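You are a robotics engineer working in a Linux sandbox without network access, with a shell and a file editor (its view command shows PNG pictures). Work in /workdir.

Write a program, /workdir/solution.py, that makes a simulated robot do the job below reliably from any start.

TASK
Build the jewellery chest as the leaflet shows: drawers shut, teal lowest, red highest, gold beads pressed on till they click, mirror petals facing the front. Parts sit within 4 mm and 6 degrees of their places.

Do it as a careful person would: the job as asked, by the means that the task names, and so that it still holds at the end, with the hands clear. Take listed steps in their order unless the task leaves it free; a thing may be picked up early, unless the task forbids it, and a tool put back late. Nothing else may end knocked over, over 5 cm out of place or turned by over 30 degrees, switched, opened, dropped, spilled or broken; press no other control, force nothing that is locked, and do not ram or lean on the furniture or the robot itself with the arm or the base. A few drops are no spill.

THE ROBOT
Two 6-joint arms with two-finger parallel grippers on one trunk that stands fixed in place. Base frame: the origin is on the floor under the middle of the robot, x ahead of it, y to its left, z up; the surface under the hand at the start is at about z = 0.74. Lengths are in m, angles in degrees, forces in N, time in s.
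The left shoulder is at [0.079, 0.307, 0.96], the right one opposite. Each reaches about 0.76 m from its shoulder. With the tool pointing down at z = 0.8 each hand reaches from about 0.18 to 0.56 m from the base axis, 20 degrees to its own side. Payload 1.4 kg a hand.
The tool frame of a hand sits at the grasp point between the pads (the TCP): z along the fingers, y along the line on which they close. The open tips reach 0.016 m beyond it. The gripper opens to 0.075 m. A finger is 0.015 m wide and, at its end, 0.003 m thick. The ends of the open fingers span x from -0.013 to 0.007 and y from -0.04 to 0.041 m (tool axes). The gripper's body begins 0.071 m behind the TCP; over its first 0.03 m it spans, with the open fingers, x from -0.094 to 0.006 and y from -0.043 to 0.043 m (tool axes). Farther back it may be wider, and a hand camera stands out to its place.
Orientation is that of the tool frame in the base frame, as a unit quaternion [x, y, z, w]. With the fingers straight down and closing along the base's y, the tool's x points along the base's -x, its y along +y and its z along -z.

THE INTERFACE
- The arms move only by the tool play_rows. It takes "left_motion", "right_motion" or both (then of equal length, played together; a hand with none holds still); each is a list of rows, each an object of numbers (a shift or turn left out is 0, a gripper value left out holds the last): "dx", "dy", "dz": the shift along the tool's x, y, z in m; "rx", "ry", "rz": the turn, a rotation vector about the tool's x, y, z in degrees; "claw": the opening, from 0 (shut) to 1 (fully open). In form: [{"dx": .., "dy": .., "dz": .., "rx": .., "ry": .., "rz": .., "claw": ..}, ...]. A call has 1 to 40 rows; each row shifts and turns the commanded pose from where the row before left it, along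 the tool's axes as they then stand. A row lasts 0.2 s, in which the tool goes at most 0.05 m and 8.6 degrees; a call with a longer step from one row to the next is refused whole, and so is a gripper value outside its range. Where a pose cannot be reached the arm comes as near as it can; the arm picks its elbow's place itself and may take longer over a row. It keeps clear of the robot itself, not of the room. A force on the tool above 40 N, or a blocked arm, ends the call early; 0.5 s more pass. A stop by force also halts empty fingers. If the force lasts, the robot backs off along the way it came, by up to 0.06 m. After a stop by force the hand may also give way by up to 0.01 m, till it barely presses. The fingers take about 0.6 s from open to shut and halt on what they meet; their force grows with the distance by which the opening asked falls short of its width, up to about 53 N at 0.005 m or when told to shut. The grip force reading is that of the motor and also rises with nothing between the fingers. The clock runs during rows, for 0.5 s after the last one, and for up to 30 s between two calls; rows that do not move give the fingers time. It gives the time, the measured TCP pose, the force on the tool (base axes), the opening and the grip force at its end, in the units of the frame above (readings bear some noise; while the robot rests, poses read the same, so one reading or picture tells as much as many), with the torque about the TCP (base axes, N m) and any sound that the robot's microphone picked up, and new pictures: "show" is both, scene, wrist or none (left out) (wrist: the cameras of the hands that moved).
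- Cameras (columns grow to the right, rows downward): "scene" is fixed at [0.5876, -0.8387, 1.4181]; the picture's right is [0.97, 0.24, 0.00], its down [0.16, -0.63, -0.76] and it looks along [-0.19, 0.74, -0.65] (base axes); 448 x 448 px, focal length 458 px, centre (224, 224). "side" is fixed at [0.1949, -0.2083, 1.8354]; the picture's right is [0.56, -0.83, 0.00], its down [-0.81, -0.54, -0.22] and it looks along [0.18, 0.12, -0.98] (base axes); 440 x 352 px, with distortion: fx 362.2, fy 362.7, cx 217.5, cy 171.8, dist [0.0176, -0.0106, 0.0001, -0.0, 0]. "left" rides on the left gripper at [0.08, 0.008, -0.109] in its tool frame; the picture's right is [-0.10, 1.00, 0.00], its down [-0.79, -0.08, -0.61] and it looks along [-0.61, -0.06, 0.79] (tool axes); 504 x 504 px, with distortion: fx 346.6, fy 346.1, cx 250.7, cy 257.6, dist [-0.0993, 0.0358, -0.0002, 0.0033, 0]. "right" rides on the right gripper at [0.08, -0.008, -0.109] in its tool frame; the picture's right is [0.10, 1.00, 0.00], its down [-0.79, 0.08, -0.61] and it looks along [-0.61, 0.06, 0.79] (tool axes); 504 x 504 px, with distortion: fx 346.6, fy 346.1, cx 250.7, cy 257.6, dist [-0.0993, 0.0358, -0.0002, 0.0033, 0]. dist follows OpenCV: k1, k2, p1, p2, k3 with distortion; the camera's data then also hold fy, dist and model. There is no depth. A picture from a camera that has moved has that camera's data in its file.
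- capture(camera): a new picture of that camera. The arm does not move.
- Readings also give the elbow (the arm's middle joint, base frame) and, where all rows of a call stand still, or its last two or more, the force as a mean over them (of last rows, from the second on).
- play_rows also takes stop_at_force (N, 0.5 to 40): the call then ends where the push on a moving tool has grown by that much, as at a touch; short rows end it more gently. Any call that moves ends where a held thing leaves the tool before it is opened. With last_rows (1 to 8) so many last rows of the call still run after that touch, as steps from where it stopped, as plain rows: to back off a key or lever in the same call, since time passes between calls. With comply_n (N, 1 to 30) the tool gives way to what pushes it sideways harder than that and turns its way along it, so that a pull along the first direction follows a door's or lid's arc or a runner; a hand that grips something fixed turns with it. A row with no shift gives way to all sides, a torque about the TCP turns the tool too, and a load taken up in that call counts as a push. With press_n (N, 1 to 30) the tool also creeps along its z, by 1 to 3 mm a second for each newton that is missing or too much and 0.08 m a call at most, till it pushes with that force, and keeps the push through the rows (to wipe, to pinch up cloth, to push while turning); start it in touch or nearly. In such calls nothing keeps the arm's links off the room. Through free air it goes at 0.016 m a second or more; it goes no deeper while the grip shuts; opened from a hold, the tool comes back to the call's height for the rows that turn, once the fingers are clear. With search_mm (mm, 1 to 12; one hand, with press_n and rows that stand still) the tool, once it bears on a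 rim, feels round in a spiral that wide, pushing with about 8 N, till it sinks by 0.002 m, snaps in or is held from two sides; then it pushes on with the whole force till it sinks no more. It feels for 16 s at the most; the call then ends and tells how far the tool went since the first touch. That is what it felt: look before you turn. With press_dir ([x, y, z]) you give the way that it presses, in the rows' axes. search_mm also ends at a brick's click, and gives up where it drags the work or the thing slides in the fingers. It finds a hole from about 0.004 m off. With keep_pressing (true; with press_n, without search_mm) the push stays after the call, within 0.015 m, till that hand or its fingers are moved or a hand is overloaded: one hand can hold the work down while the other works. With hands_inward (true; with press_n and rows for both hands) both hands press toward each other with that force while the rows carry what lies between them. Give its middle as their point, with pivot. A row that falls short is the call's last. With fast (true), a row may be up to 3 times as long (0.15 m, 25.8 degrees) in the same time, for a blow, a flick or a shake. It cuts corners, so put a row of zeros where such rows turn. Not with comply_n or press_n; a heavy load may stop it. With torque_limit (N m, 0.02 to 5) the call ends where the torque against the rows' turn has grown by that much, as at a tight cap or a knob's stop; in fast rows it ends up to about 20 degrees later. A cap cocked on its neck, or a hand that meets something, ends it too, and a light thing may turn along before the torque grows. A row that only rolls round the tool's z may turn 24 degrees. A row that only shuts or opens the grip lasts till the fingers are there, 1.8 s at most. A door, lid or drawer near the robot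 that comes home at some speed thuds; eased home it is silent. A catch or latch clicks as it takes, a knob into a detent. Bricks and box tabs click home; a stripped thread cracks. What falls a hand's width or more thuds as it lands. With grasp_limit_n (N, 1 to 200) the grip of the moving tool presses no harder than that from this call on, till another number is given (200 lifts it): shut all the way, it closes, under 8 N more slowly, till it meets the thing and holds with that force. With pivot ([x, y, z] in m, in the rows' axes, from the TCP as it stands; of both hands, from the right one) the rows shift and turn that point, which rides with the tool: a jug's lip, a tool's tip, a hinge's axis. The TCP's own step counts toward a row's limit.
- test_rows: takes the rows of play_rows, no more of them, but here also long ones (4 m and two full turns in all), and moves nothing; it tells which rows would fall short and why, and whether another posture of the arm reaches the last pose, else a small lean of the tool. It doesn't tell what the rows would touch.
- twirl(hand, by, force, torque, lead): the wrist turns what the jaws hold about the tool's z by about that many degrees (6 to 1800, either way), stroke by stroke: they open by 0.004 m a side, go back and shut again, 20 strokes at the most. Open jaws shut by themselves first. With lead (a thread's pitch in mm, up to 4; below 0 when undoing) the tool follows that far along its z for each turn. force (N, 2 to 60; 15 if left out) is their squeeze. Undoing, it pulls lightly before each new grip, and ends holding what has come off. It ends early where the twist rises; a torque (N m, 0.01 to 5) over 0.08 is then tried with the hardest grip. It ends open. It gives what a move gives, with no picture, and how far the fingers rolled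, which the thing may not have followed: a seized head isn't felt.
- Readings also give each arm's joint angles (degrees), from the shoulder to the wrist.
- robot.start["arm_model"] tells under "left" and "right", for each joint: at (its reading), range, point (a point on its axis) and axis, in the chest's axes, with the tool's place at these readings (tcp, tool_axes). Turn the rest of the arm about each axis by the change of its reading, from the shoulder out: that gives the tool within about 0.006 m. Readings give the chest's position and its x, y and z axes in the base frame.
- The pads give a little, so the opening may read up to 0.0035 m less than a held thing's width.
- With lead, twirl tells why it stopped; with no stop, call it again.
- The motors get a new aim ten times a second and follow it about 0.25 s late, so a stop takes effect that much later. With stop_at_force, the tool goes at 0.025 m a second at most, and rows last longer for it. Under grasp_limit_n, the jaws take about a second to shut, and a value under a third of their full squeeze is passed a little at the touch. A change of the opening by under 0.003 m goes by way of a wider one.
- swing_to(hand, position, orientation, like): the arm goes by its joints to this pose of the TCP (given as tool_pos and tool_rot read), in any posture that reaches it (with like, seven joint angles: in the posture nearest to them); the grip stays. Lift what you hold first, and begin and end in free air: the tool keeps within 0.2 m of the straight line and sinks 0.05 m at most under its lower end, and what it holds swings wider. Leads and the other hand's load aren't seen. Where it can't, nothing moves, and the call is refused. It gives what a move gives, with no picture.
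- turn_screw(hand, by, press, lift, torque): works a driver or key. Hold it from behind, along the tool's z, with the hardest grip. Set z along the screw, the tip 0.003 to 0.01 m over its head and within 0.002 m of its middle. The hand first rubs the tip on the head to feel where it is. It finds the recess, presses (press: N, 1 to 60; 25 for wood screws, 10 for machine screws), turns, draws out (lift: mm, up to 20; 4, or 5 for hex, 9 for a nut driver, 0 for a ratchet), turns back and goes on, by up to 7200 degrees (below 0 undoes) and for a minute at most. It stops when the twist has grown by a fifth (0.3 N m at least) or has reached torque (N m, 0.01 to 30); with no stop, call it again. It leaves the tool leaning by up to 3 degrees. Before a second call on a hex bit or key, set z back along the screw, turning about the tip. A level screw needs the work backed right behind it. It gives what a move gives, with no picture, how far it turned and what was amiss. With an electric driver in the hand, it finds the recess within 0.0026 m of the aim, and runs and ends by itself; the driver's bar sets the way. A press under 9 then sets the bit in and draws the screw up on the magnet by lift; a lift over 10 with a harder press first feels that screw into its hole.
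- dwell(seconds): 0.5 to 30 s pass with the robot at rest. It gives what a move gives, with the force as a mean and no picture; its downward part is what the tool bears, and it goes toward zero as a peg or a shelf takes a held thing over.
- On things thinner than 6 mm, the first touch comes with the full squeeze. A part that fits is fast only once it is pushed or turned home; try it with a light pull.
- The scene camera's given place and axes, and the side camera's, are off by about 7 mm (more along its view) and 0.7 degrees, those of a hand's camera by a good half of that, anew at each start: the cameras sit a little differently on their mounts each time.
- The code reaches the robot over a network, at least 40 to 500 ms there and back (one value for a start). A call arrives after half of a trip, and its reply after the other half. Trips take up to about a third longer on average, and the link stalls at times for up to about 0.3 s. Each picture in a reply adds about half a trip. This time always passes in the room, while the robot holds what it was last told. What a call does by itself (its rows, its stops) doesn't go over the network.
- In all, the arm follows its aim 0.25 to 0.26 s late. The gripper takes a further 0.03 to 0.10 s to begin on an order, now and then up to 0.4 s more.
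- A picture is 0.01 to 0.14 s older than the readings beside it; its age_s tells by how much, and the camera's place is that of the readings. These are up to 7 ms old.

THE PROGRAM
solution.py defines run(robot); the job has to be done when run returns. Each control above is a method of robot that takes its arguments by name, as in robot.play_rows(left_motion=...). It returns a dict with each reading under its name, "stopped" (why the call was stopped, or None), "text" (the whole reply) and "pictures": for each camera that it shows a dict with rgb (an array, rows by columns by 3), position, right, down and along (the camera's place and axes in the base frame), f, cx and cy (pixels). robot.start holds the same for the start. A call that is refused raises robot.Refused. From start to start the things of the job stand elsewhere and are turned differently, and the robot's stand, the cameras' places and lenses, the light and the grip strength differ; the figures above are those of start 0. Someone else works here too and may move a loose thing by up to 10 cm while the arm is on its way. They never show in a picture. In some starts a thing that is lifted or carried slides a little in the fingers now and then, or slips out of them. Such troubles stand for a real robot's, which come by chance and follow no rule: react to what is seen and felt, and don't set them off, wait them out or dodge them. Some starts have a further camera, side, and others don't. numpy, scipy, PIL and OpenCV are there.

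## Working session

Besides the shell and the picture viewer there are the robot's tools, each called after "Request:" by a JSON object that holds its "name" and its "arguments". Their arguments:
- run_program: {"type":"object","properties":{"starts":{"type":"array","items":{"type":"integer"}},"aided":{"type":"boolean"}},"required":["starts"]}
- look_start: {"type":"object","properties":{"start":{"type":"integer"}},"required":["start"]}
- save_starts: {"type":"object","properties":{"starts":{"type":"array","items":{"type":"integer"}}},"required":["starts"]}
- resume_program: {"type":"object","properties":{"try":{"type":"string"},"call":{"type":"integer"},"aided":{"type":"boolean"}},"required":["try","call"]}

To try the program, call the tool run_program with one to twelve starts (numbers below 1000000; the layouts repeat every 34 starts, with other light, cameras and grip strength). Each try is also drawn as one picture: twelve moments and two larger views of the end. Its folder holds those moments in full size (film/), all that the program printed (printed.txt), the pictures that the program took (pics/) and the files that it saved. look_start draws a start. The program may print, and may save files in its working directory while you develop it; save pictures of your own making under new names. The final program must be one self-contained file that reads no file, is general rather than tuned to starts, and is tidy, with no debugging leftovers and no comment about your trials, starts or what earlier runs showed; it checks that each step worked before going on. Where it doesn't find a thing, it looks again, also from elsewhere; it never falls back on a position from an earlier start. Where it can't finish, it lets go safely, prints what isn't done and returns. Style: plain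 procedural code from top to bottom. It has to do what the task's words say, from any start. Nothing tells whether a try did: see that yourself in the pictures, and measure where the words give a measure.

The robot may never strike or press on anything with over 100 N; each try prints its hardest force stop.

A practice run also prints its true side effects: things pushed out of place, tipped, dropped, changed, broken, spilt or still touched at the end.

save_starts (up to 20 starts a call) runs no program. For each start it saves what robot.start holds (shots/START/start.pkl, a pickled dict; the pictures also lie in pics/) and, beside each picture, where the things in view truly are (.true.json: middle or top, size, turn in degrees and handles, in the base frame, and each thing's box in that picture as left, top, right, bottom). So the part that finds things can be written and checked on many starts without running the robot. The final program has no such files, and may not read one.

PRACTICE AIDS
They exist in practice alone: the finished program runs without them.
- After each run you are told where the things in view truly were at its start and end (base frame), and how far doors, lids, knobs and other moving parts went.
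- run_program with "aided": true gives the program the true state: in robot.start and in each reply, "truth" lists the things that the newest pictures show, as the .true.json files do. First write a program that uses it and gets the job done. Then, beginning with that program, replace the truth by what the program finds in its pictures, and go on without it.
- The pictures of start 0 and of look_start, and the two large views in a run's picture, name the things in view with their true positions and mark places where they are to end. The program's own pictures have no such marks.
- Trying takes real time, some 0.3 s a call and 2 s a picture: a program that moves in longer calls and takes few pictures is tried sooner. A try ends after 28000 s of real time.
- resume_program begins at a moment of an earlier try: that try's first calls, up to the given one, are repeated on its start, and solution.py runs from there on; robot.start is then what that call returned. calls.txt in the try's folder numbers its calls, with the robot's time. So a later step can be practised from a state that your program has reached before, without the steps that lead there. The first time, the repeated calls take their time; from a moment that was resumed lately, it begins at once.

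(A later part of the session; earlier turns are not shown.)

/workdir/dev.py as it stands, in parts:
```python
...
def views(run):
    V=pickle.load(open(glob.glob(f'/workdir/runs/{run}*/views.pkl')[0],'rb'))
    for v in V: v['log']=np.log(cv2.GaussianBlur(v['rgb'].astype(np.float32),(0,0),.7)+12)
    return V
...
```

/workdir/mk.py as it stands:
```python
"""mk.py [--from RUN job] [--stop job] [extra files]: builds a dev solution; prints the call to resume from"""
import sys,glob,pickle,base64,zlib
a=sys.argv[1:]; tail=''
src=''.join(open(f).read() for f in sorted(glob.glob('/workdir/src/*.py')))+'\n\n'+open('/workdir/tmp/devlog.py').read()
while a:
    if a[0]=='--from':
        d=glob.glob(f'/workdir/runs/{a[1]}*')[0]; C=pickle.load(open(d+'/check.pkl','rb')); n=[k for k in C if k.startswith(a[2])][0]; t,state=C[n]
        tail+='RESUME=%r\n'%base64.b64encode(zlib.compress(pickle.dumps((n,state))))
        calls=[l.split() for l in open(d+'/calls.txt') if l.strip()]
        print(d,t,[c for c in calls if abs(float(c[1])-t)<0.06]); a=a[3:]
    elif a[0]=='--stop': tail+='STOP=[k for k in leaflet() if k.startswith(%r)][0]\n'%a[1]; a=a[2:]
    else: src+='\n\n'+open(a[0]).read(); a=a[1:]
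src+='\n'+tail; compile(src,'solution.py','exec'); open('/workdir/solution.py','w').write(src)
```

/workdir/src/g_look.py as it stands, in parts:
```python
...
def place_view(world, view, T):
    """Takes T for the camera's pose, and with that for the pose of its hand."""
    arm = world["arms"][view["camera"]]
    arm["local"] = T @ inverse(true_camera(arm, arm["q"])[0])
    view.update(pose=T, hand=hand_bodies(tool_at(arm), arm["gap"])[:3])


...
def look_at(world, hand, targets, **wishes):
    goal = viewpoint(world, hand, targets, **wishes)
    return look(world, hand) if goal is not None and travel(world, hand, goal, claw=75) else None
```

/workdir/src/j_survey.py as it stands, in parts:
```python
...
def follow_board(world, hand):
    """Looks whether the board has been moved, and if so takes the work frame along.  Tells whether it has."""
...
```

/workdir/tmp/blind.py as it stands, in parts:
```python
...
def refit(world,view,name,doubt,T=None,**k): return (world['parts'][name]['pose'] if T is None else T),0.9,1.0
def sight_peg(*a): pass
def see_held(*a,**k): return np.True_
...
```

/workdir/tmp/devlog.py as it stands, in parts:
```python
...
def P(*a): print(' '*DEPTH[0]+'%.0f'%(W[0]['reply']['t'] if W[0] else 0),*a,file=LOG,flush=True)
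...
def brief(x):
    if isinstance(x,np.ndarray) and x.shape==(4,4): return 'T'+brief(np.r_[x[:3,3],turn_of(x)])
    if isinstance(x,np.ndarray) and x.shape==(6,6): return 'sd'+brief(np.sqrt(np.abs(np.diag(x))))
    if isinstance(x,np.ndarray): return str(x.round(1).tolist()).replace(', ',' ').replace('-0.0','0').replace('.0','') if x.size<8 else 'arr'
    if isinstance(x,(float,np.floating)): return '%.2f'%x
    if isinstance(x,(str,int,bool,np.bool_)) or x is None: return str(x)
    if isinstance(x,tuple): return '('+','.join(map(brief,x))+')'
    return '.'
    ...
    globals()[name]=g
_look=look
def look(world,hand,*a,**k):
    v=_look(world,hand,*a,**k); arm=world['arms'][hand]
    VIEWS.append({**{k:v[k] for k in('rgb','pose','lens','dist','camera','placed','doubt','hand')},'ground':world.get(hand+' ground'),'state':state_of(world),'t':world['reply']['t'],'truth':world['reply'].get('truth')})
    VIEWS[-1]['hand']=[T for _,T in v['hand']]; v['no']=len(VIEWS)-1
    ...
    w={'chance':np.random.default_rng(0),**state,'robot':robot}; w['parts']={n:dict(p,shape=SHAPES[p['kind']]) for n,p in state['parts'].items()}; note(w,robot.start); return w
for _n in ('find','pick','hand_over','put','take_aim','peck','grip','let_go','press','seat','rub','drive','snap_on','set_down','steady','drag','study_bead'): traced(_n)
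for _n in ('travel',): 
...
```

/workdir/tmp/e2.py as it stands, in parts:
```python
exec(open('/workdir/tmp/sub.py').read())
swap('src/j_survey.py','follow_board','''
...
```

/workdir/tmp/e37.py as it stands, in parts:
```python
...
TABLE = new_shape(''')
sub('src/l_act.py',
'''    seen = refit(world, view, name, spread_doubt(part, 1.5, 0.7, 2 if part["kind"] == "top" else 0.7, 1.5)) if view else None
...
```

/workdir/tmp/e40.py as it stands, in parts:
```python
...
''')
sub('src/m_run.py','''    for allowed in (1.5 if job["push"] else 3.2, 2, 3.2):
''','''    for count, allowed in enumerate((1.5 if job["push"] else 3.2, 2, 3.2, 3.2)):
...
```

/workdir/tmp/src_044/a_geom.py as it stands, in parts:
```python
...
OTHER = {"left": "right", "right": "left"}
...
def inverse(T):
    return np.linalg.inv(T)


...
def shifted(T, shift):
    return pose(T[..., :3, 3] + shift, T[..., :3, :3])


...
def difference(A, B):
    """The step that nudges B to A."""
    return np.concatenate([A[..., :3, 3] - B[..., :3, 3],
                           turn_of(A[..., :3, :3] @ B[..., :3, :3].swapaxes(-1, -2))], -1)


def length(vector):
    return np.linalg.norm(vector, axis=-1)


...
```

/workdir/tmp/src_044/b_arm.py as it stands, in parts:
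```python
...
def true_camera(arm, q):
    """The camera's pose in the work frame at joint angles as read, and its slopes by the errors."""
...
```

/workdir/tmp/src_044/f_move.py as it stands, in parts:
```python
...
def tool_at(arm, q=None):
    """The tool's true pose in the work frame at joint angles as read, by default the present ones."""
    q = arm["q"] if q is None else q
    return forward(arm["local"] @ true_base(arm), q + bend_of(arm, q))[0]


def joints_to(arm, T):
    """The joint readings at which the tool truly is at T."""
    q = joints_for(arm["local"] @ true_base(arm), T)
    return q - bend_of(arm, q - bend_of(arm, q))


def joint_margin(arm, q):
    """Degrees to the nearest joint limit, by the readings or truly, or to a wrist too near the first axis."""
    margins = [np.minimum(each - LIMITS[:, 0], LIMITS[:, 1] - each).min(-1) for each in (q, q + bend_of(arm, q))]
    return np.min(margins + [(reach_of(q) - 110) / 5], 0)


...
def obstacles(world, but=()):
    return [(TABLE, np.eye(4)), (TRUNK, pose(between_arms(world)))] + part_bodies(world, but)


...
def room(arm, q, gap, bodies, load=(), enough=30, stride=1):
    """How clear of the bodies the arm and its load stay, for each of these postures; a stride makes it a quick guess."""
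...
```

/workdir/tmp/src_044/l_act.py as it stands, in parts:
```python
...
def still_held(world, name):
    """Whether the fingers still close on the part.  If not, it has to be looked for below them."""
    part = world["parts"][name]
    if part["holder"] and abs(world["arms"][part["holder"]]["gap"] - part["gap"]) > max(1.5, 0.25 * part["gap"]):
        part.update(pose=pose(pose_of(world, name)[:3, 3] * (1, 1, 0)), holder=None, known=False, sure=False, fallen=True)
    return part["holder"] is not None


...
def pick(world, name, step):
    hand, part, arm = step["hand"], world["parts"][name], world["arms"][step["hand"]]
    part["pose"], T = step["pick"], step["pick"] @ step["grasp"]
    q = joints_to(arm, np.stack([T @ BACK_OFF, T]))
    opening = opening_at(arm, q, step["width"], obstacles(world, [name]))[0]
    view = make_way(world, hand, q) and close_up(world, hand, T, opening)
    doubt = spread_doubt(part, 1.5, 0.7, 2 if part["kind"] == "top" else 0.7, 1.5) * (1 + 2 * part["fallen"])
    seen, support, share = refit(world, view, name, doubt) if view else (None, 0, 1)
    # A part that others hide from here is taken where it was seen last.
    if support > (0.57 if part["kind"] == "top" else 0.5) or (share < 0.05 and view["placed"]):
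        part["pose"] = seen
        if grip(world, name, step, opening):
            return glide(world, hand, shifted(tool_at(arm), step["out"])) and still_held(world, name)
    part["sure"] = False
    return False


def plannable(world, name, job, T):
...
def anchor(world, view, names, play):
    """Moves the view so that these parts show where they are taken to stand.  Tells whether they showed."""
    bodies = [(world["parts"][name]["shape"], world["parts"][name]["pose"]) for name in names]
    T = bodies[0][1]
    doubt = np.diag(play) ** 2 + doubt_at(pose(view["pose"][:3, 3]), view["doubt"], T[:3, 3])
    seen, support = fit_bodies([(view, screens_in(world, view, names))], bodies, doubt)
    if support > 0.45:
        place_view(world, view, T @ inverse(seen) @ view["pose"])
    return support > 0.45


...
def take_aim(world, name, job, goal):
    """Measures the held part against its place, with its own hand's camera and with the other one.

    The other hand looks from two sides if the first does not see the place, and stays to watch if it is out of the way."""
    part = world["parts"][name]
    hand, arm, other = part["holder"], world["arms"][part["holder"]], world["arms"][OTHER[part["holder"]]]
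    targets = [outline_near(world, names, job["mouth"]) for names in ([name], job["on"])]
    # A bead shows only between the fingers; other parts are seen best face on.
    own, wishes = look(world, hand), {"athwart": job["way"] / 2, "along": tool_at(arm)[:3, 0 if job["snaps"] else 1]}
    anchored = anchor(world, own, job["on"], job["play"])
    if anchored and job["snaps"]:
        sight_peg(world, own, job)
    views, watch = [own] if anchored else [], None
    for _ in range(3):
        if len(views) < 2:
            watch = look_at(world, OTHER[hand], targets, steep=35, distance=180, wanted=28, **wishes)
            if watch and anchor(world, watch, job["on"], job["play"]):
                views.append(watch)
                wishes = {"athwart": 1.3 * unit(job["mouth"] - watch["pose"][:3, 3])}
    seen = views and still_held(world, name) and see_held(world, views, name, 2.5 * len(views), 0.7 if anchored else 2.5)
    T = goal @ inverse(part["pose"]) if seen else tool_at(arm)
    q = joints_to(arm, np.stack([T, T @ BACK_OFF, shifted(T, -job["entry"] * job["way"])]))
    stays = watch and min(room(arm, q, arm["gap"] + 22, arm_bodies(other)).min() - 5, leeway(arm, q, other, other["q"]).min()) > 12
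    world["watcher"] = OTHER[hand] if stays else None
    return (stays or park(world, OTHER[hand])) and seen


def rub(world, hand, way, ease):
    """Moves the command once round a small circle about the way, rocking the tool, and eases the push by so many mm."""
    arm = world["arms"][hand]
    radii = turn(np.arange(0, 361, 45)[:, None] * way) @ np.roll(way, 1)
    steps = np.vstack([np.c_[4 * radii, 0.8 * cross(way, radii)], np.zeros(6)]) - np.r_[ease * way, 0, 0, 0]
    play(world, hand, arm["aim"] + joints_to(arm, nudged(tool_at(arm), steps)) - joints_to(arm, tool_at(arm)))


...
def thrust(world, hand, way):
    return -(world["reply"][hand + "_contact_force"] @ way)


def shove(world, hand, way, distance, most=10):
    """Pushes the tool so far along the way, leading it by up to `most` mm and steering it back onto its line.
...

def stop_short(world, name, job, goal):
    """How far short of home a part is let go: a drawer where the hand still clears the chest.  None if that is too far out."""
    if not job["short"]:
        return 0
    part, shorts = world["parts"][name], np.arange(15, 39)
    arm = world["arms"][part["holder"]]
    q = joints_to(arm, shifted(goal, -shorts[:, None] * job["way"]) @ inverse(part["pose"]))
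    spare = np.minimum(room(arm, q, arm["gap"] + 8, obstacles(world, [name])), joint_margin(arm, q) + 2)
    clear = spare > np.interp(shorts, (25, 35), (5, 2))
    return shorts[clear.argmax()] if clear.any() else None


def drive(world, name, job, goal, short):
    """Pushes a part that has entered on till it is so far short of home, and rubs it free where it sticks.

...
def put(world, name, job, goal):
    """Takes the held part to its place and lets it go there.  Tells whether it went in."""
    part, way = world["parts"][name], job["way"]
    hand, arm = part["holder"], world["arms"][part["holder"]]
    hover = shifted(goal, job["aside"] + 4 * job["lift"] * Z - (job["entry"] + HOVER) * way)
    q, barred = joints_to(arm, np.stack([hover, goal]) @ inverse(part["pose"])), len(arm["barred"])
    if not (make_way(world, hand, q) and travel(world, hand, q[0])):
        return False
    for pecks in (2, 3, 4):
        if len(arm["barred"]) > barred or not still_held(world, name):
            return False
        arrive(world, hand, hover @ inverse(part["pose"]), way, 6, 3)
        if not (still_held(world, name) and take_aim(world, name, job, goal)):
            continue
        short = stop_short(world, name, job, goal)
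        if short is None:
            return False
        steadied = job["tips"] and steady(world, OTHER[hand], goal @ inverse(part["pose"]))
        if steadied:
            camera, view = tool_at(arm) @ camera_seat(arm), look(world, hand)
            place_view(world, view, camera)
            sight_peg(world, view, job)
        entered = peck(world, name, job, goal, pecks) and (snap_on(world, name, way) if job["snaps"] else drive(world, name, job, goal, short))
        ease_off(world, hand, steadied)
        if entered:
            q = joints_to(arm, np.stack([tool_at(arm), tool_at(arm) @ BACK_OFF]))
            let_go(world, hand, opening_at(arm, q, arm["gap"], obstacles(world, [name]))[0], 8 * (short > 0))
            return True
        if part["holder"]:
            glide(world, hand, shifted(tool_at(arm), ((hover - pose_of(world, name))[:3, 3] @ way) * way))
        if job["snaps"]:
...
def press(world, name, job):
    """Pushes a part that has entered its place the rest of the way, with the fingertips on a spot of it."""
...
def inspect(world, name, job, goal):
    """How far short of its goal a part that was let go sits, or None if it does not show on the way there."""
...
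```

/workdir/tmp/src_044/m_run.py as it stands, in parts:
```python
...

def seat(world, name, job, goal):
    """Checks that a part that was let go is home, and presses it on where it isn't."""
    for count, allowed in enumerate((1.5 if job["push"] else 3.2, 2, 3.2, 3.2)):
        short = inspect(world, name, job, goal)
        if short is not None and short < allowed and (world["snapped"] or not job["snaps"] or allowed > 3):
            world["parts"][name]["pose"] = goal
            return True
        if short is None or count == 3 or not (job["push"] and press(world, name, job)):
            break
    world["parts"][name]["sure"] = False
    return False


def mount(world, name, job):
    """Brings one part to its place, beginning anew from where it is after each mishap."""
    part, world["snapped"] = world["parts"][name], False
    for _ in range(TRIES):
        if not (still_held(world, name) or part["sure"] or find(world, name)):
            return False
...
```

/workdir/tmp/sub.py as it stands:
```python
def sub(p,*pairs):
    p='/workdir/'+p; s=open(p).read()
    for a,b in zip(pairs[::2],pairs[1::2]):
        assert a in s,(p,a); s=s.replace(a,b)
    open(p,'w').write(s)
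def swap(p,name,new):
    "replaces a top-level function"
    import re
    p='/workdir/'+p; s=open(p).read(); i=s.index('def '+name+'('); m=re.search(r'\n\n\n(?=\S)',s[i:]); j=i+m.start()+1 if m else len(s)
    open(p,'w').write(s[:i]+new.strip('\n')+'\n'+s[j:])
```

View /workdir/tmp/b1.png

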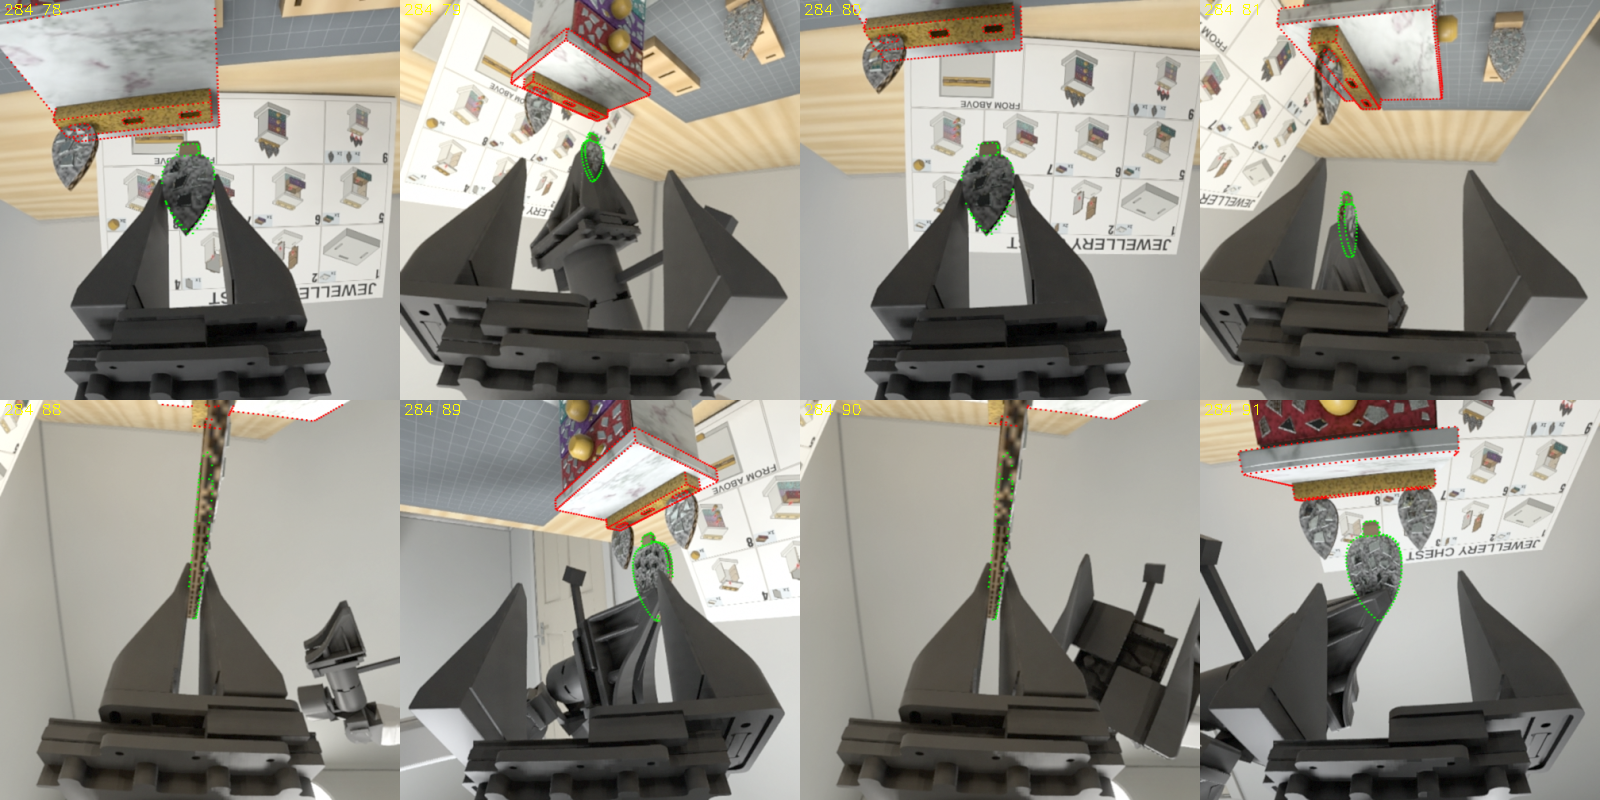

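```bash
cd /workdir && cat > tmp/e3.py <<'E'
exec(open('/workdir/tmp/sub.py').read())
sub('src/l_act.py',
'''    """Moves the view so that these parts show where they are taken to stand.  Tells whether they showed."""''',
'''    """Moves the view so that these parts show where they are taken to stand.  Tells how well they showed, 0 if not at all."""''',
'''    if support > 0.45:
        place_view(world, view, T @ inverse(seen) @ view["pose"])
    return support > 0.45
''','''    if support < 0.45:
        return 0
    place_view(world, view, T @ inverse(seen) @ view["pose"])
    return support
''',
'''    for _ in range(3):
        if len(views) < 2:
            watch = look_at(world, OTHER[hand], targets, steep=35, distance=180, wanted=28, **wishes)
            if watch and anchor(world, watch, job["on"], job["play"]):
                views.append(watch)
''','''    for count in range(4):
        if len(views) < 2:
            watch = look_at(world, OTHER[hand], targets, steep=35, distance=180, wanted=28, **wishes)
            support = watch and anchor(world, watch, job["on"], job["play"])
            if watch and support < 0.58 and count == 0:
                if follow_board(world, OTHER[hand]):
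                    return False
            elif support:
                views.append(watch)
''',
'''            return glide(world, hand, shifted(tool_at(arm), step["out"])) and still_held(world, name)
    part["sure"] = False
''','''            return glide(world, hand, shifted(tool_at(arm), step["out"])) and still_held(world, name)
    elif view:
        follow_board(world, hand)
    part["sure"] = False
''',
'''    q, barred = joints_to(arm, np.stack([hover, goal]) @ inverse(part["pose"])), len(arm["barred"])
''','''    q, barred, board = joints_to(arm, np.stack([hover, goal]) @ inverse(part["pose"])), len(arm["barred"]), arm["board"]
''',
'''        if len(arm["barred"]) > barred or not still_held(world, name):''','''        if len(arm["barred"]) > barred or arm["board"] is not board or not still_held(world, name):''',
'snap_on(world, name, way) if','snap_on(world, name, job) if')
swap('src/l_act.py','stop_short','''
def stop_short(world, name, job, goal):
    """How far short of home a part is let go: a drawer where the hand still clears the chest.

    None if it cannot be brought in far enough as it is held."""
    part, shorts = world["parts"][name], np.arange(15, 39) if job["short"] else np.array([0, job["entry"]])
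    arm = world["arms"][part["holder"]]
    q = joints_to(arm, shifted(goal, -shorts[:, None] * job["way"]) @ inverse(part["pose"]))
    if not job["short"]:
        return 0 if joint_margin(arm, q).min() > -12 else None
    spare = np.minimum(room(arm, q, arm["gap"] + 8, obstacles(world, [name])), joint_margin(arm, q) + 2)
    clear = spare > np.interp(shorts, (25, 35), (5, 2))
    return shorts[clear.argmax()] if clear.any() else None
''')
swap('src/l_act.py','snap_on','''
def snap_on(world, name, job):
    """Pushes a bead on its peg, and on for as long as that only shuts the drawer.  Tells whether it clicked."""
    hand, way = world["parts"][name]["holder"], job["way"]
    for _ in range(4):
        if world["snapped"] or not still_held(world, name) or shove(world, hand, way, 5, 8.5) < 5 or thrust(world, hand, way) > 5:
            break
    # A bead that bears such a push is well on its peg, and only jams there.
    if thrust(world, hand, way) > 6 and not (world["snapped"] or job["tips"]):
        rub(world, hand, way, -1.5)
    return world["snapped"]
''')
swap('src/m_run.py','seat','''
def seat(world, name, job, goal):
    """Checks that a part that was let go is home.  Where it isn't, presses it on, or else looks at it from elsewhere."""
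    part = world["parts"][name]
    for count, allowed in enumerate((1.5, 2, 3.2, 3.2) if job["push"] else (3.2, 3.2, 3.5)):
        if count and job["push"] and not press(world, name, job):
            break
        if count and not job["push"]:
            part["pose"], world["watcher"] = goal, None
        short = inspect(world, name, job, goal)
        if short is None:
            break
        if short < allowed and (world["snapped"] or not job["snaps"] or allowed > 3):
            part["pose"] = goal
            return True
    part["sure"] = False
    return False
''')
sub('tmp/devlog.py','''_look=look
def look(world,hand,*a,**k):
    v=_look(world,hand,*a,**k); arm=world['arms'][hand]
''','''_pob=pose_on_board
def pose_on_board(world,view,spread):
    r=_pob(world,view,spread); arm=world['arms'][view['camera']]
    if r: view['miss']=difference(r[0],true_camera(arm,arm['q'])[0])
    if spread[0]==35: P('board',r and brief(r[0]@inverse(view['pose'])))
    return r
_glide=glide
def glide(world,hand,T,speed=10):
    arm=world['arms'][hand]; T0=tool_at(arm); r=_glide(world,hand,T,speed); d=difference(tool_at(arm),T)
    if length(d[:3])>7: P('glide MISS',hand[0],brief(difference(T,T0)),brief(d),'F',world['reply'][hand+'_contact_force'])
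    return r
_look=look
def look(world,hand,*a,**k):
    v=_look(world,hand,*a,**k); arm=world['arms'][hand]
''',"'drag','study_bead')","'drag','study_bead','follow_board')")
E
python tmp/e3.py && python mk.py && python tmp/lint.py | grep undefined; OMP_NUM_THREADS=1 python tmp/blind.py 21 -f "red drawer"; grep -h "inspect" runs/04[234]*/log.txt | awk '{print $3}' | sort -n | awk '{a[NR]=$1} END{print NR,a[1],a[int(NR*.05)],a[int(NR/2)]}'; for f in runs/04[0234]*/log.txt; do awk -v r=${f:5:12} '/=====/{j=$3" "$4" "$5} /inspect/{if((j~/panel|petal/) && ($3>2||$3=="None"))print r,j,$0}' $f; done
```

```text
undefined RESUME in run
380 -1.51 -1.06 0.02
044_start288 back panel   378 inspect 4.86 [0.3 0 4.9 -0.5 0.2 -0.7]
044_start293 tall petal   1357 inspect 6.13 [-0.4 0.2 6.1 -0.4 -0.6 -0.4]
044_start293 tall petal   1461 inspect None [0 0 0.3 0 0 0]
044_start293 tall petal   1669 inspect None [0 0 0 0 0 0]
Traceback (most recent call last):
  File "/workdir/tmp/blind.py", line 61, in <module>
    ok=mount(w,name,JOB) if on else True
       ~~~~~^^^^^^^^^^^^
  File "/workdir/src/m_run.py", line 73, in mount
    if put(world, name, job, goal) and seat(world, name, job, goal):
       ~~~^^^^^^^^^^^^^^^^^^^^^^^^
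  File "/workdir/tmp/blind.py", line 35, in g
    t=time.process_time(); r=f(*a,**k); CPU[n]=CPU.get(n,0)+time.process_time()-t
                             ~^^^^^^^^
  File "/workdir/src/l_act.py", line 395, in put
    if not (still_held(world, name) and take_aim(world, name, job, goal)):
                                        ~~~~~~~~^^^^^^^^^^^^^^^^^^^^^^^^
  File "/workdir/src/l_act.py", line 247, in take_aim
    if follow_board(world, OTHER[hand]):
       ~~~~~~~~~~~~^^^^^^^^^^^^^^^^^^^^
  File "/workdir/src/j_survey.py", line 44, in follow_board
    view = take_picture(world, hand)
  File "/workdir/src/g_look.py", line 83, in take_picture
    view = new_view(world["robot"].capture(camera=hand)["pictures"][hand])
                    ^^^^^^^^^^^^^^^^^^^^^^
AttributeError: type object 'R' has no attribute 'capture'
```

```bash
cd /workdir && sed -i 's/^def sight_peg(\*a): pass/def sight_peg(*a): pass\ntake_picture=look\ndef pose_on_board(*a): return None/' tmp/blind.py && OMP_NUM_THREADS=1 python tmp/blind.py 21 -f "red drawer" && cp -r src tmp/src_045 && python mk.py
```

```text
21 [503. -50. 748.] [-443.   50.  212.] robot 389s looks 43 cpu {'travel': 10, 'viewpoint': 11, 'plan': 7, 'steady': 2}
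```

Request:
{"name": "run_program", "arguments": {"starts": [327,322,332,337,328,318,310,316,329,330,307,315]}}

```text
start 327: the program ran to its end; ended at 1333 s after 528 calls; force stops 0; side effects: none; picture: runs/045_start327/film.png
truly, at the start (base frame, m): chest side panel middle [0.53, 0.082, 0.816], turned 0.0 degrees; chest side panel middle [0.53, 0.14, 0.816], turned 0.0 degrees; chest back panel middle [0.53, 0.201, 0.816], turned 0.0 degrees; marble chest top middle [0.531, 0.377, 0.759], turned 151.0 degrees; teal chest drawer middle [0.403, -0.215, 0.765], turned -90.0 degrees; purple chest drawer middle [0.533, -0.215, 0.765], turned -90.0 degrees; red chest drawer middle [0.533, -0.345, 0.765], turned -90.0 degrees; tall crest petal middle [0.391, 0.084, 0.791], turned 0.0 degrees; short crest petal middle [0.39, 0.142, 0.779], turned 0.0 degrees; short crest petal middle [0.39, 0.2, 0.779], turned 0.0 degrees; gold drawer bead middle [0.377, -0.32, 0.755], turned -149.0 degrees; gold drawer bead middle [0.395, -0.365, 0.755], turned -90.0 degrees; gold drawer bead middle [0.395, -0.415, 0.755], turned -90.0 degrees; grey project board middle [0.455, -0.05, 0.753], turned -90.0 degrees; marble chest plinth middle [0.503, -0.05, 0.759], turned -90.0 degrees
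truly, at the end (base frame, m): chest side panel middle [0.505, -0.009, 0.82], turned 0.0 degrees; chest side panel middle [0.505, -0.089, 0.82], turned -180.0 degrees; chest back panel middle [0.54, -0.049, 0.82], turned -90.0 degrees; marble chest top middle [0.506, -0.049, 0.889], turned -90.0 degrees; teal chest drawer middle [0.494, -0.05, 0.787], turned -90.0 degrees; purple chest drawer middle [0.494, -0.05, 0.823], turned -90.0 degrees; red chest drawer middle [0.494, -0.05, 0.859], turned -90.0 degrees; tall crest petal middle [0.521, -0.05, 0.929], turned -91.0 degrees; short crest petal middle [0.522, -0.086, 0.917], turned -90.0 degrees; short crest petal middle [0.522, -0.013, 0.917], turned -90.0 degrees; gold drawer bead middle [0.453, -0.05, 0.787], turned 90.0 degrees; gold drawer bead middle [0.453, -0.05, 0.859], turned 90.0 degrees; gold drawer bead middle [0.453, -0.049, 0.823], turned -90.0 degrees
The chest is built.

start 322: the program ran to its end; ended at 1184 s after 590 calls; force stops 0; side effects: none; picture: runs/045_start322/film.png
truly, at the start (base frame, m): chest side panel middle [0.53, 0.082, 0.816], turned 0.0 degrees; chest side panel middle [0.53, 0.14, 0.816], turned 0.0 degrees; chest back panel middle [0.53, 0.201, 0.816], turned 0.0 degrees; marble chest top middle [0.456, 0.369, 0.759], turned -107.0 degrees; teal chest drawer middle [0.403, -0.215, 0.765], turned -90.0 degrees; purple chest drawer middle [0.533, -0.215, 0.765], turned -90.0 degrees; red chest drawer middle [0.533, -0.345, 0.765], turned -90.0 degrees; tall crest petal middle [0.391, 0.084, 0.791], turned 0.0 degrees; short crest petal middle [0.39, 0.142, 0.779], turned 0.0 degrees; short crest petal middle [0.39, 0.2, 0.779], turned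 0.0 degrees; gold drawer bead middle [0.407, -0.309, 0.755], turned -159.0 degrees; gold drawer bead middle [0.395, -0.365, 0.755], turned -90.0 degrees; gold drawer bead middle [0.395, -0.415, 0.755], turned -90.0 degrees; grey project board middle [0.455, -0.05, 0.753], turned -90.0 degrees; marble chest plinth middle [0.503, -0.05, 0.759], turned -90.0 degrees
truly, at the end (base frame, m): chest side panel middle [0.505, -0.009, 0.82], turned 0.0 degrees; chest side panel middle [0.505, -0.09, 0.82], turned -180.0 degrees; chest back panel middle [0.54, -0.05, 0.82], turned -90.0 degrees; marble chest top middle [0.506, -0.049, 0.889], turned -90.0 degrees; teal chest drawer middle [0.494, -0.049, 0.787], turned -90.0 degrees; purple chest drawer middle [0.494, -0.05, 0.823], turned -90.0 degrees; red chest drawer middle [0.494, -0.05, 0.859], turned -90.0 degrees; tall crest petal middle [0.522, -0.05, 0.929], turned -91.0 degrees; short crest petal middle [0.522, -0.086, 0.917], turned -90.0 degrees; short crest petal middle [0.522, -0.013, 0.917], turned -89.0 degrees; gold drawer bead middle [0.454, -0.049, 0.787], turned -90.0 degrees; gold drawer bead middle [0.453, -0.05, 0.859], turned 90.0 degrees; gold drawer bead middle [0.454, -0.05, 0.823], turned -90.0 degrees
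The chest is built.

start 332: the program ran to its end; ended at 1287 s after 564 calls; force stops 0; side effects: none; picture: runs/045_start332/film.png
truly, at the start (base frame, m): chest side panel middle [0.53, 0.081, 0.816], turned 0.0 degrees; chest side panel middle [0.53, 0.139, 0.816], turned 0.0 degrees; chest back panel middle [0.53, 0.201, 0.816], turned 0.0 degrees; marble chest top middle [0.496, 0.333, 0.759], turned 22.0 degrees; teal chest drawer middle [0.403, -0.215, 0.765], turned -90.0 degrees; purple chest drawer middle [0.533, -0.215, 0.765], turned -90.0 degrees; red chest drawer middle [0.533, -0.345, 0.765], turned -90.0 degrees; tall crest petal middle [0.391, 0.084, 0.791], turned 0.0 degrees; short crest petal middle [0.39, 0.142, 0.779], turned 0.0 degrees; short crest petal middle [0.39, 0.2, 0.779], turned 0.0 degrees; gold drawer bead middle [0.408, -0.309, 0.755], turned 156.0 degrees; gold drawer bead middle [0.412, -0.373, 0.755], turned -157.0 degrees; gold drawer bead middle [0.395, -0.415, 0.755], turned -90.0 degrees; grey project board middle [0.455, -0.05, 0.753], turned -90.0 degrees; marble chest plinth middle [0.503, -0.05, 0.759], turned -90.0 degrees
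truly, at the end (base frame, m): chest side panel middle [0.506, -0.01, 0.82], turned 0.0 degrees; chest side panel middle [0.506, -0.091, 0.82], turned -180.0 degrees; chest back panel middle [0.541, -0.051, 0.82], turned 90.0 degrees; marble chest top middle [0.507, -0.05, 0.889], turned -90.0 degrees; purple chest drawer middle [0.495, -0.05, 0.823], turned -90.0 degrees; red chest drawer middle [0.495, -0.05, 0.859], turned -90.0 degrees; tall crest petal middle [0.523, -0.051, 0.929], turned -90.0 degrees; short crest petal middle [0.523, -0.087, 0.917], turned -90.0 degrees; short crest petal middle [0.523, -0.014, 0.917], turned -90.0 degrees; gold drawer bead middle [0.455, -0.05, 0.787], turned 90.0 degrees; gold drawer bead middle [0.454, -0.05, 0.823], turned 90.0 degrees; gold drawer bead middle [0.455, -0.05, 0.859], turned 90.0 degrees
The chest is built.

start 337: the program ran to its end; ended at 1267 s after 579 calls; force stops 0; side effects: none; picture: runs/045_start337/film.png
truly, at the start (base frame, m): chest side panel middle [0.48, -0.019, 0.816], turned 0.0 degrees; chest side panel middle [0.48, 0.039, 0.816], turned 0.0 degrees; chest back panel middle [0.48, 0.101, 0.816], turned 0.0 degrees; marble chest top middle [0.439, 0.239, 0.759], turned 167.0 degrees; teal chest drawer middle [0.353, -0.315, 0.765], turned -90.0 degrees; purple chest drawer middle [0.483, -0.315, 0.765], turned -90.0 degrees; red chest drawer middle [0.483, -0.445, 0.765], turned -90.0 degrees; tall crest petal middle [0.341, -0.016, 0.791], turned 0.0 degrees; short crest petal middle [0.34, 0.042, 0.779], turned 0.0 degrees; short crest petal middle [0.34, 0.1, 0.779], turned 0.0 degrees; gold drawer bead middle [0.363, -0.409, 0.755], turned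 -94.0 degrees; gold drawer bead middle [0.345, -0.465, 0.755], turned -90.0 degrees; gold drawer bead middle [0.345, -0.515, 0.755], turned -90.0 degrees; grey project board middle [0.405, -0.15, 0.753], turned -90.0 degrees; marble chest plinth middle [0.453, -0.15, 0.759], turned -90.0 degrees; chest leaflet middle [0.724, -0.233, 0.873], turned -86.0 degrees
truly, at the end (base frame, m): chest side panel middle [0.456, -0.109, 0.82], turned 0.0 degrees; chest side panel middle [0.456, -0.19, 0.82], turned 180.0 degrees; chest back panel middle [0.491, -0.15, 0.82], turned 90.0 degrees; marble chest top middle [0.457, -0.149, 0.889], turned -90.0 degrees; teal chest drawer middle [0.445, -0.15, 0.787], turned -90.0 degrees; purple chest drawer middle [0.445, -0.15, 0.823], turned -90.0 degrees; red chest drawer middle [0.445, -0.15, 0.859], turned -90.0 degrees; tall crest petal middle [0.473, -0.15, 0.929], turned -90.0 degrees; short crest petal middle [0.473, -0.185, 0.917], turned -90.0 degrees; short crest petal middle [0.473, -0.112, 0.917], turned -90.0 degrees; gold drawer bead middle [0.405, -0.15, 0.823], turned 90.0 degrees; gold drawer bead middle [0.404, -0.149, 0.859], turned 90.0 degrees; gold drawer bead middle [0.405, -0.15, 0.787], turned 90.0 degrees; marble chest plinth middle [0.454, -0.15, 0.759], turned -90.0 degrees; grey project board middle [0.405, -0.15, 0.753], turned -90.0 degrees
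The chest is built.

start 328: the program ran to its end; ended at 1359 s after 644 calls; force stops 1, the hardest at 40 N; side effects: none; picture: runs/045_start328/film.png
truly, at the start (base frame, m): chest side panel middle [0.53, 0.131, 0.816], turned 0.0 degrees; chest side panel middle [0.53, 0.189, 0.816], turned 0.0 degrees; chest back panel middle [0.53, 0.251, 0.816], turned 0.0 degrees; marble chest top middle [0.538, 0.337, 0.759], turned -66.0 degrees; teal chest drawer middle [0.403, -0.165, 0.765], turned -90.0 degrees; purple chest drawer middle [0.533, -0.165, 0.765], turned -90.0 degrees; red chest drawer middle [0.533, -0.295, 0.765], turned -90.0 degrees; tall crest petal middle [0.391, 0.134, 0.791], turned 0.0 degrees; short crest petal middle [0.39, 0.192, 0.779], turned 0.0 degrees; short crest petal middle [0.39, 0.25, 0.779], turned 0.0 degrees; gold drawer bead middle [0.395, -0.265, 0.755], turned -90.0 degrees; gold drawer bead middle [0.395, -0.315, 0.755], turned -90.0 degrees; gold drawer bead middle [0.395, -0.365, 0.755], turned -90.0 degrees; grey project board middle [0.455, 0.0, 0.753], turned -90.0 degrees; marble chest plinth middle [0.503, 0.0, 0.759], turned -90.0 degrees
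truly, at the end (base frame, m): chest side panel middle [0.506, 0.04, 0.82], turned 0.0 degrees; chest side panel middle [0.506, -0.04, 0.82], turned 180.0 degrees; chest back panel middle [0.541, 0.0, 0.82], turned 90.0 degrees; marble chest top middle [0.507, 0.0, 0.889], turned -90.0 degrees; teal chest drawer middle [0.495, 0.0, 0.787], turned -90.0 degrees; purple chest drawer middle [0.495, 0.0, 0.823], turned -90.0 degrees; red chest drawer middle [0.495, 0.0, 0.859], turned -90.0 degrees; tall crest petal middle [0.523, -0.001, 0.929], turned -90.0 degrees; short crest petal middle [0.523, -0.037, 0.917], turned -90.0 degrees; short crest petal middle [0.523, 0.036, 0.917], turned -89.0 degrees; gold drawer bead middle [0.455, 0.0, 0.859], turned 90.0 degrees; gold drawer bead middle [0.455, 0.0, 0.823], turned -90.0 degrees; gold drawer bead middle [0.455, 0.0, 0.787], turned 90.0 degrees
The chest is built.

start 318: the program ran to its end; ended at 1262 s after 585 calls; force stops 0; side effects: none; picture: runs/045_start318/film.png
truly, at the start (base frame, m): chest side panel middle [0.58, 0.231, 0.816], turned 0.0 degrees; chest side panel middle [0.58, 0.289, 0.816], turned 0.0 degrees; chest back panel middle [0.58, 0.351, 0.816], turned 0.0 degrees; marble chest top middle [0.417, 0.435, 0.759], turned -29.0 degrees; teal chest drawer middle [0.453, -0.065, 0.765], turned -90.0 degrees; purple chest drawer middle [0.583, -0.065, 0.765], turned -90.0 degrees; red chest drawer middle [0.583, -0.195, 0.765], turned -90.0 degrees; tall crest petal middle [0.441, 0.234, 0.791], turned 0.0 degrees; short crest petal middle [0.44, 0.292, 0.779], turned 0.0 degrees; short crest petal middle [0.44, 0.35, 0.779], turned 0.0 degrees; gold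 drawer bead middle [0.425, -0.156, 0.755], turned -14.0 degrees; gold drawer bead middle [0.445, -0.215, 0.755], turned -90.0 degrees; gold drawer bead middle [0.442, -0.277, 0.755], turned 85.0 degrees; grey project board middle [0.505, 0.1, 0.753], turned -90.0 degrees; marble chest plinth middle [0.553, 0.1, 0.759], turned -90.0 degrees
truly, at the end (base frame, m): chest side panel middle [0.556, 0.14, 0.82], turned 0.0 degrees; chest side panel middle [0.556, 0.06, 0.82], turned -180.0 degrees; chest back panel middle [0.591, 0.1, 0.82], turned -90.0 degrees; marble chest top middle [0.557, 0.1, 0.889], turned -90.0 degrees; teal chest drawer middle [0.545, 0.1, 0.787], turned -90.0 degrees; purple chest drawer middle [0.545, 0.1, 0.823], turned -90.0 degrees; red chest drawer middle [0.545, 0.1, 0.859], turned -90.0 degrees; tall crest petal middle [0.573, 0.099, 0.929], turned -90.0 degrees; short crest petal middle [0.573, 0.063, 0.917], turned -90.0 degrees; short crest petal middle [0.573, 0.136, 0.917], turned -90.0 degrees; gold drawer bead middle [0.504, 0.1, 0.787], turned 90.0 degrees; gold drawer bead middle [0.505, 0.1, 0.823], turned -90.0 degrees; gold drawer bead middle [0.505, 0.1, 0.859], turned -90.0 degrees
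The chest is built.

start 310: the program ran to its end; ended at 1373 s after 579 calls; force stops 0; side effects: none; picture: runs/045_start310/film.png
truly, at the start (base frame, m): chest side panel middle [0.58, -0.019, 0.816], turned 0.0 degrees; chest side panel middle [0.58, 0.039, 0.816], turned 0.0 degrees; chest back panel middle [0.58, 0.101, 0.816], turned 0.0 degrees; marble chest top middle [0.428, 0.206, 0.759], turned 27.0 degrees; teal chest drawer middle [0.453, -0.315, 0.765], turned -90.0 degrees; purple chest drawer middle [0.583, -0.315, 0.765], turned -90.0 degrees; red chest drawer middle [0.583, -0.445, 0.765], turned -90.0 degrees; tall crest petal middle [0.441, -0.016, 0.791], turned 0.0 degrees; short crest petal middle [0.44, 0.042, 0.779], turned 0.0 degrees; short crest petal middle [0.44, 0.1, 0.779], turned 0.0 degrees; gold drawer bead middle [0.445, -0.415, 0.755], turned -90.0 degrees; gold drawer bead middle [0.445, -0.465, 0.755], turned -90.0 degrees; gold drawer bead middle [0.445, -0.515, 0.755], turned -90.0 degrees; grey project board middle [0.505, -0.15, 0.753], turned -90.0 degrees; marble chest plinth middle [0.553, -0.15, 0.759], turned -90.0 degrees
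truly, at the end (base frame, m): chest side panel middle [0.556, -0.11, 0.82], turned 0.0 degrees; chest side panel middle [0.556, -0.191, 0.82], turned 180.0 degrees; chest back panel middle [0.591, -0.151, 0.82], turned 90.0 degrees; marble chest top middle [0.557, -0.151, 0.889], turned -90.0 degrees; teal chest drawer middle [0.545, -0.15, 0.787], turned -90.0 degrees; purple chest drawer middle [0.545, -0.151, 0.823], turned -90.0 degrees; red chest drawer middle [0.545, -0.15, 0.859], turned -90.0 degrees; tall crest petal middle [0.573, -0.151, 0.929], turned -90.0 degrees; short crest petal middle [0.573, -0.187, 0.917], turned -91.0 degrees; short crest petal middle [0.573, -0.114, 0.917], turned -88.0 degrees; gold drawer bead middle [0.505, -0.15, 0.859], turned 90.0 degrees; gold drawer bead middle [0.505, -0.151, 0.787], turned -90.0 degrees; gold drawer bead middle [0.505, -0.151, 0.823], turned 90.0 degrees
The chest is built.

start 316: the program ran to its end; ended at 1666 s after 744 calls; force stops 0; side effects: none; picture: runs/045_start316/film.png
truly, at the start (base frame, m): chest side panel middle [0.58, 0.132, 0.816], turned 0.0 degrees; chest side panel middle [0.58, 0.19, 0.816], turned 0.0 degrees; chest back panel middle [0.58, 0.251, 0.816], turned 0.0 degrees; marble chest top middle [0.545, 0.364, 0.759], turned -104.0 degrees; teal chest drawer middle [0.453, -0.165, 0.765], turned -90.0 degrees; purple chest drawer middle [0.583, -0.165, 0.765], turned -90.0 degrees; red chest drawer middle [0.583, -0.295, 0.765], turned -90.0 degrees; tall crest petal middle [0.441, 0.134, 0.791], turned 0.0 degrees; short crest petal middle [0.44, 0.192, 0.779], turned 0.0 degrees; short crest petal middle [0.44, 0.25, 0.779], turned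 0.0 degrees; gold drawer bead middle [0.445, -0.265, 0.755], turned -90.0 degrees; gold drawer bead middle [0.455, -0.309, 0.755], turned -70.0 degrees; gold drawer bead middle [0.445, -0.365, 0.755], turned -90.0 degrees
truly, at the end (base frame, m): chest side panel middle [0.556, 0.04, 0.82], turned 0.0 degrees; chest side panel middle [0.556, -0.04, 0.82], turned -180.0 degrees; chest back panel middle [0.591, 0.0, 0.82], turned -90.0 degrees; marble chest top middle [0.557, 0.0, 0.889], turned -90.0 degrees; teal chest drawer middle [0.545, 0.0, 0.787], turned -90.0 degrees; purple chest drawer middle [0.545, 0.0, 0.823], turned -90.0 degrees; red chest drawer middle [0.545, 0.0, 0.859], turned -90.0 degrees; tall crest petal middle [0.572, 0.0, 0.929], turned -89.0 degrees; short crest petal middle [0.573, -0.036, 0.917], turned -90.0 degrees; short crest petal middle [0.572, 0.037, 0.917], turned -90.0 degrees; gold drawer bead middle [0.505, 0.0, 0.823], turned 90.0 degrees; gold drawer bead middle [0.504, 0.0, 0.859], turned 90.0 degrees; gold drawer bead middle [0.505, 0.0, 0.787], turned -90.0 degrees
The chest is built.

start 329: the program ran to its end; ended at 1426 s after 619 calls; force stops 0; side effects: none; picture: runs/045_start329/film.png
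truly, at the start (base frame, m): chest side panel middle [0.58, 0.081, 0.816], turned 0.0 degrees; chest side panel middle [0.58, 0.139, 0.816], turned 0.0 degrees; chest back panel middle [0.58, 0.201, 0.816], turned 0.0 degrees; marble chest top middle [0.504, 0.304, 0.759], turned -11.0 degrees; teal chest drawer middle [0.453, -0.215, 0.765], turned -90.0 degrees; purple chest drawer middle [0.583, -0.215, 0.765], turned -90.0 degrees; red chest drawer middle [0.583, -0.345, 0.765], turned -90.0 degrees; tall crest petal middle [0.441, 0.084, 0.791], turned 0.0 degrees; short crest petal middle [0.44, 0.142, 0.779], turned 0.0 degrees; short crest petal middle [0.44, 0.2, 0.779], turned 0.0 degrees; gold drawer bead middle [0.445, -0.315, 0.755], turned -90.0 degrees; gold drawer bead middle [0.445, -0.365, 0.755], turned -90.0 degrees; gold drawer bead middle [0.445, -0.415, 0.755], turned -90.0 degrees; grey project board middle [0.505, -0.05, 0.753], turned -90.0 degrees; marble chest plinth middle [0.553, -0.05, 0.759], turned -90.0 degrees
truly, at the end (base frame, m): chest side panel middle [0.556, -0.01, 0.82], turned 0.0 degrees; chest side panel middle [0.556, -0.09, 0.82], turned -180.0 degrees; chest back panel middle [0.591, -0.05, 0.82], turned -90.0 degrees; marble chest top middle [0.557, -0.05, 0.889], turned -90.0 degrees; teal chest drawer middle [0.545, -0.049, 0.787], turned -90.0 degrees; purple chest drawer middle [0.545, -0.05, 0.823], turned -90.0 degrees; red chest drawer middle [0.545, -0.05, 0.859], turned -90.0 degrees; tall crest petal middle [0.572, -0.051, 0.929], turned -90.0 degrees; short crest petal middle [0.572, -0.087, 0.917], turned -90.0 degrees; short crest petal middle [0.572, -0.014, 0.917], turned -89.0 degrees; gold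 drawer bead middle [0.505, -0.049, 0.787], turned 90.0 degrees; gold drawer bead middle [0.505, -0.049, 0.859], turned 89.0 degrees; gold drawer bead middle [0.505, -0.05, 0.823], turned -90.0 degrees
The chest is built.

start 330: the program ran to its end; ended at 1382 s after 591 calls; force stops 0; side effects: none; picture: runs/045_start330/film.png
truly, at the start (base frame, m): chest side panel middle [0.53, 0.181, 0.816], turned 0.0 degrees; chest side panel middle [0.53, 0.239, 0.816], turned 0.0 degrees; chest back panel middle [0.53, 0.301, 0.816], turned 0.0 degrees; marble chest top middle [0.563, 0.401, 0.759], turned 167.0 degrees; teal chest drawer middle [0.403, -0.115, 0.765], turned -90.0 degrees; purple chest drawer middle [0.533, -0.115, 0.765], turned -90.0 degrees; red chest drawer middle [0.533, -0.245, 0.765], turned -90.0 degrees; tall crest petal middle [0.391, 0.184, 0.791], turned 0.0 degrees; short crest petal middle [0.39, 0.242, 0.779], turned 0.0 degrees; short crest petal middle [0.39, 0.3, 0.779], turned 0.0 degrees; gold drawer bead middle [0.395, -0.215, 0.755], turned -90.0 degrees; gold drawer bead middle [0.397, -0.248, 0.755], turned 91.0 degrees; gold drawer bead middle [0.414, -0.315, 0.755], turned 150.0 degrees; grey project board middle [0.455, 0.05, 0.753], turned -90.0 degrees; marble chest plinth middle [0.503, 0.05, 0.759], turned -90.0 degrees
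truly, at the end (base frame, m): chest side panel middle [0.506, 0.09, 0.82], turned 0.0 degrees; chest side panel middle [0.506, 0.009, 0.82], turned 180.0 degrees; chest back panel middle [0.541, 0.049, 0.82], turned -90.0 degrees; marble chest top middle [0.507, 0.049, 0.889], turned -90.0 degrees; teal chest drawer middle [0.495, 0.05, 0.787], turned -90.0 degrees; purple chest drawer middle [0.495, 0.05, 0.823], turned -90.0 degrees; red chest drawer middle [0.495, 0.049, 0.859], turned -90.0 degrees; tall crest petal middle [0.523, 0.048, 0.929], turned -90.0 degrees; short crest petal middle [0.354, 0.236, 0.761], turned -171.0 degrees; short crest petal middle [0.523, 0.086, 0.917], turned -89.0 degrees; gold drawer bead middle [0.455, 0.049, 0.823], turned -90.0 degrees; gold drawer bead middle [0.455, 0.049, 0.859], turned -90.0 degrees; gold drawer bead middle [0.455, 0.05, 0.787], turned 90.0 degrees
Not done: first short petal
The chest is built.

start 307: the program ran to its end; ended at 1470 s after 613 calls; force stops 0; side effects: none; picture: runs/045_start307/film.png
truly, at the start (base frame, m): chest side panel middle [0.48, 0.031, 0.816], turned 0.0 degrees; chest side panel middle [0.48, 0.089, 0.816], turned 0.0 degrees; chest back panel middle [0.48, 0.151, 0.816], turned 0.0 degrees; marble chest top middle [0.372, 0.259, 0.759], turned -20.0 degrees; teal chest drawer middle [0.353, -0.265, 0.765], turned -90.0 degrees; purple chest drawer middle [0.483, -0.265, 0.765], turned -90.0 degrees; red chest drawer middle [0.483, -0.395, 0.765], turned -90.0 degrees; tall crest petal middle [0.341, 0.034, 0.791], turned 0.0 degrees; short crest petal middle [0.34, 0.092, 0.779], turned 0.0 degrees; short crest petal middle [0.34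, 0.15, 0.779], turned 0.0 degrees; gold drawer bead middle [0.345, -0.365, 0.755], turned -90.0 degrees; gold drawer bead middle [0.345, -0.415, 0.755], turned -90.0 degrees; gold drawer bead middle [0.345, -0.465, 0.755], turned -90.0 degrees; marble chest plinth middle [0.453, -0.1, 0.759], turned -90.0 degrees; grey project board middle [0.405, -0.1, 0.753], turned -90.0 degrees; chest leaflet middle [0.7, -0.034, 0.873], turned -86.0 degrees
truly, at the end (base frame, m): chest side panel middle [0.456, -0.06, 0.82], turned 0.0 degrees; chest side panel middle [0.456, -0.14, 0.82], turned -180.0 degrees; chest back panel middle [0.491, -0.1, 0.82], turned 90.0 degrees; marble chest top middle [0.457, -0.1, 0.889], turned -90.0 degrees; teal chest drawer middle [0.445, -0.101, 0.787], turned -90.0 degrees; purple chest drawer middle [0.445, -0.101, 0.823], turned -90.0 degrees; red chest drawer middle [0.445, -0.101, 0.859], turned -90.0 degrees; tall crest petal middle [0.473, -0.1, 0.929], turned -90.0 degrees; short crest petal middle [0.473, -0.136, 0.917], turned -90.0 degrees; short crest petal middle [0.474, -0.063, 0.917], turned -90.0 degrees; gold drawer bead middle [0.405, -0.101, 0.787], turned 90.0 degrees; gold drawer bead middle [0.405, -0.101, 0.859], turned 90.0 degrees; gold drawer bead middle [0.405, -0.101, 0.823], turned -90.0 degrees
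The chest is built.

start 315: the program ran to its end; ended at 1493 s after 625 calls; force stops 0; side effects: none; picture: runs/045_start315/film.png
truly, at the start (base frame, m): chest side panel middle [0.53, -0.018, 0.816], turned 0.0 degrees; chest side panel middle [0.53, 0.04, 0.816], turned 0.0 degrees; chest back panel middle [0.53, 0.101, 0.816], turned 0.0 degrees; marble chest top middle [0.495, 0.278, 0.758], turned 98.0 degrees; teal chest drawer middle [0.403, -0.315, 0.765], turned -90.0 degrees; purple chest drawer middle [0.533, -0.315, 0.765], turned -90.0 degrees; red chest drawer middle [0.533, -0.445, 0.765], turned -90.0 degrees; tall crest petal middle [0.391, -0.016, 0.791], turned 0.0 degrees; short crest petal middle [0.39, 0.042, 0.779], turned 0.0 degrees; short crest petal middle [0.39, 0.1, 0.779], turned 0.0 degrees; gold drawer bead middle [0.395, -0.415, 0.755], turned -90.0 degrees; gold drawer bead middle [0.395, -0.465, 0.755], turned -90.0 degrees; gold drawer bead middle [0.395, -0.515, 0.755], turned -90.0 degrees; grey project board middle [0.455, -0.15, 0.753], turned -90.0 degrees; marble chest plinth middle [0.503, -0.15, 0.759], turned -90.0 degrees
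truly, at the end (base frame, m): chest side panel middle [0.506, -0.11, 0.82], turned 0.0 degrees; chest side panel middle [0.506, -0.19, 0.82], turned -180.0 degrees; chest back panel middle [0.541, -0.15, 0.82], turned 90.0 degrees; marble chest top middle [0.507, -0.15, 0.889], turned -90.0 degrees; teal chest drawer middle [0.495, -0.15, 0.787], turned -90.0 degrees; purple chest drawer middle [0.495, -0.151, 0.823], turned -90.0 degrees; red chest drawer middle [0.495, -0.151, 0.859], turned -90.0 degrees; tall crest petal middle [0.523, -0.151, 0.929], turned -90.0 degrees; short crest petal middle [0.523, -0.187, 0.917], turned -90.0 degrees; short crest petal middle [0.523, -0.114, 0.917], turned -89.0 degrees; gold drawer bead middle [0.454, -0.15, 0.823], turned 90.0 degrees; gold drawer bead middle [0.454, -0.151, 0.859], turned -90.0 degrees; gold drawer bead middle [0.455, -0.15, 0.787], turned 90.0 degrees
The chest is built.
```

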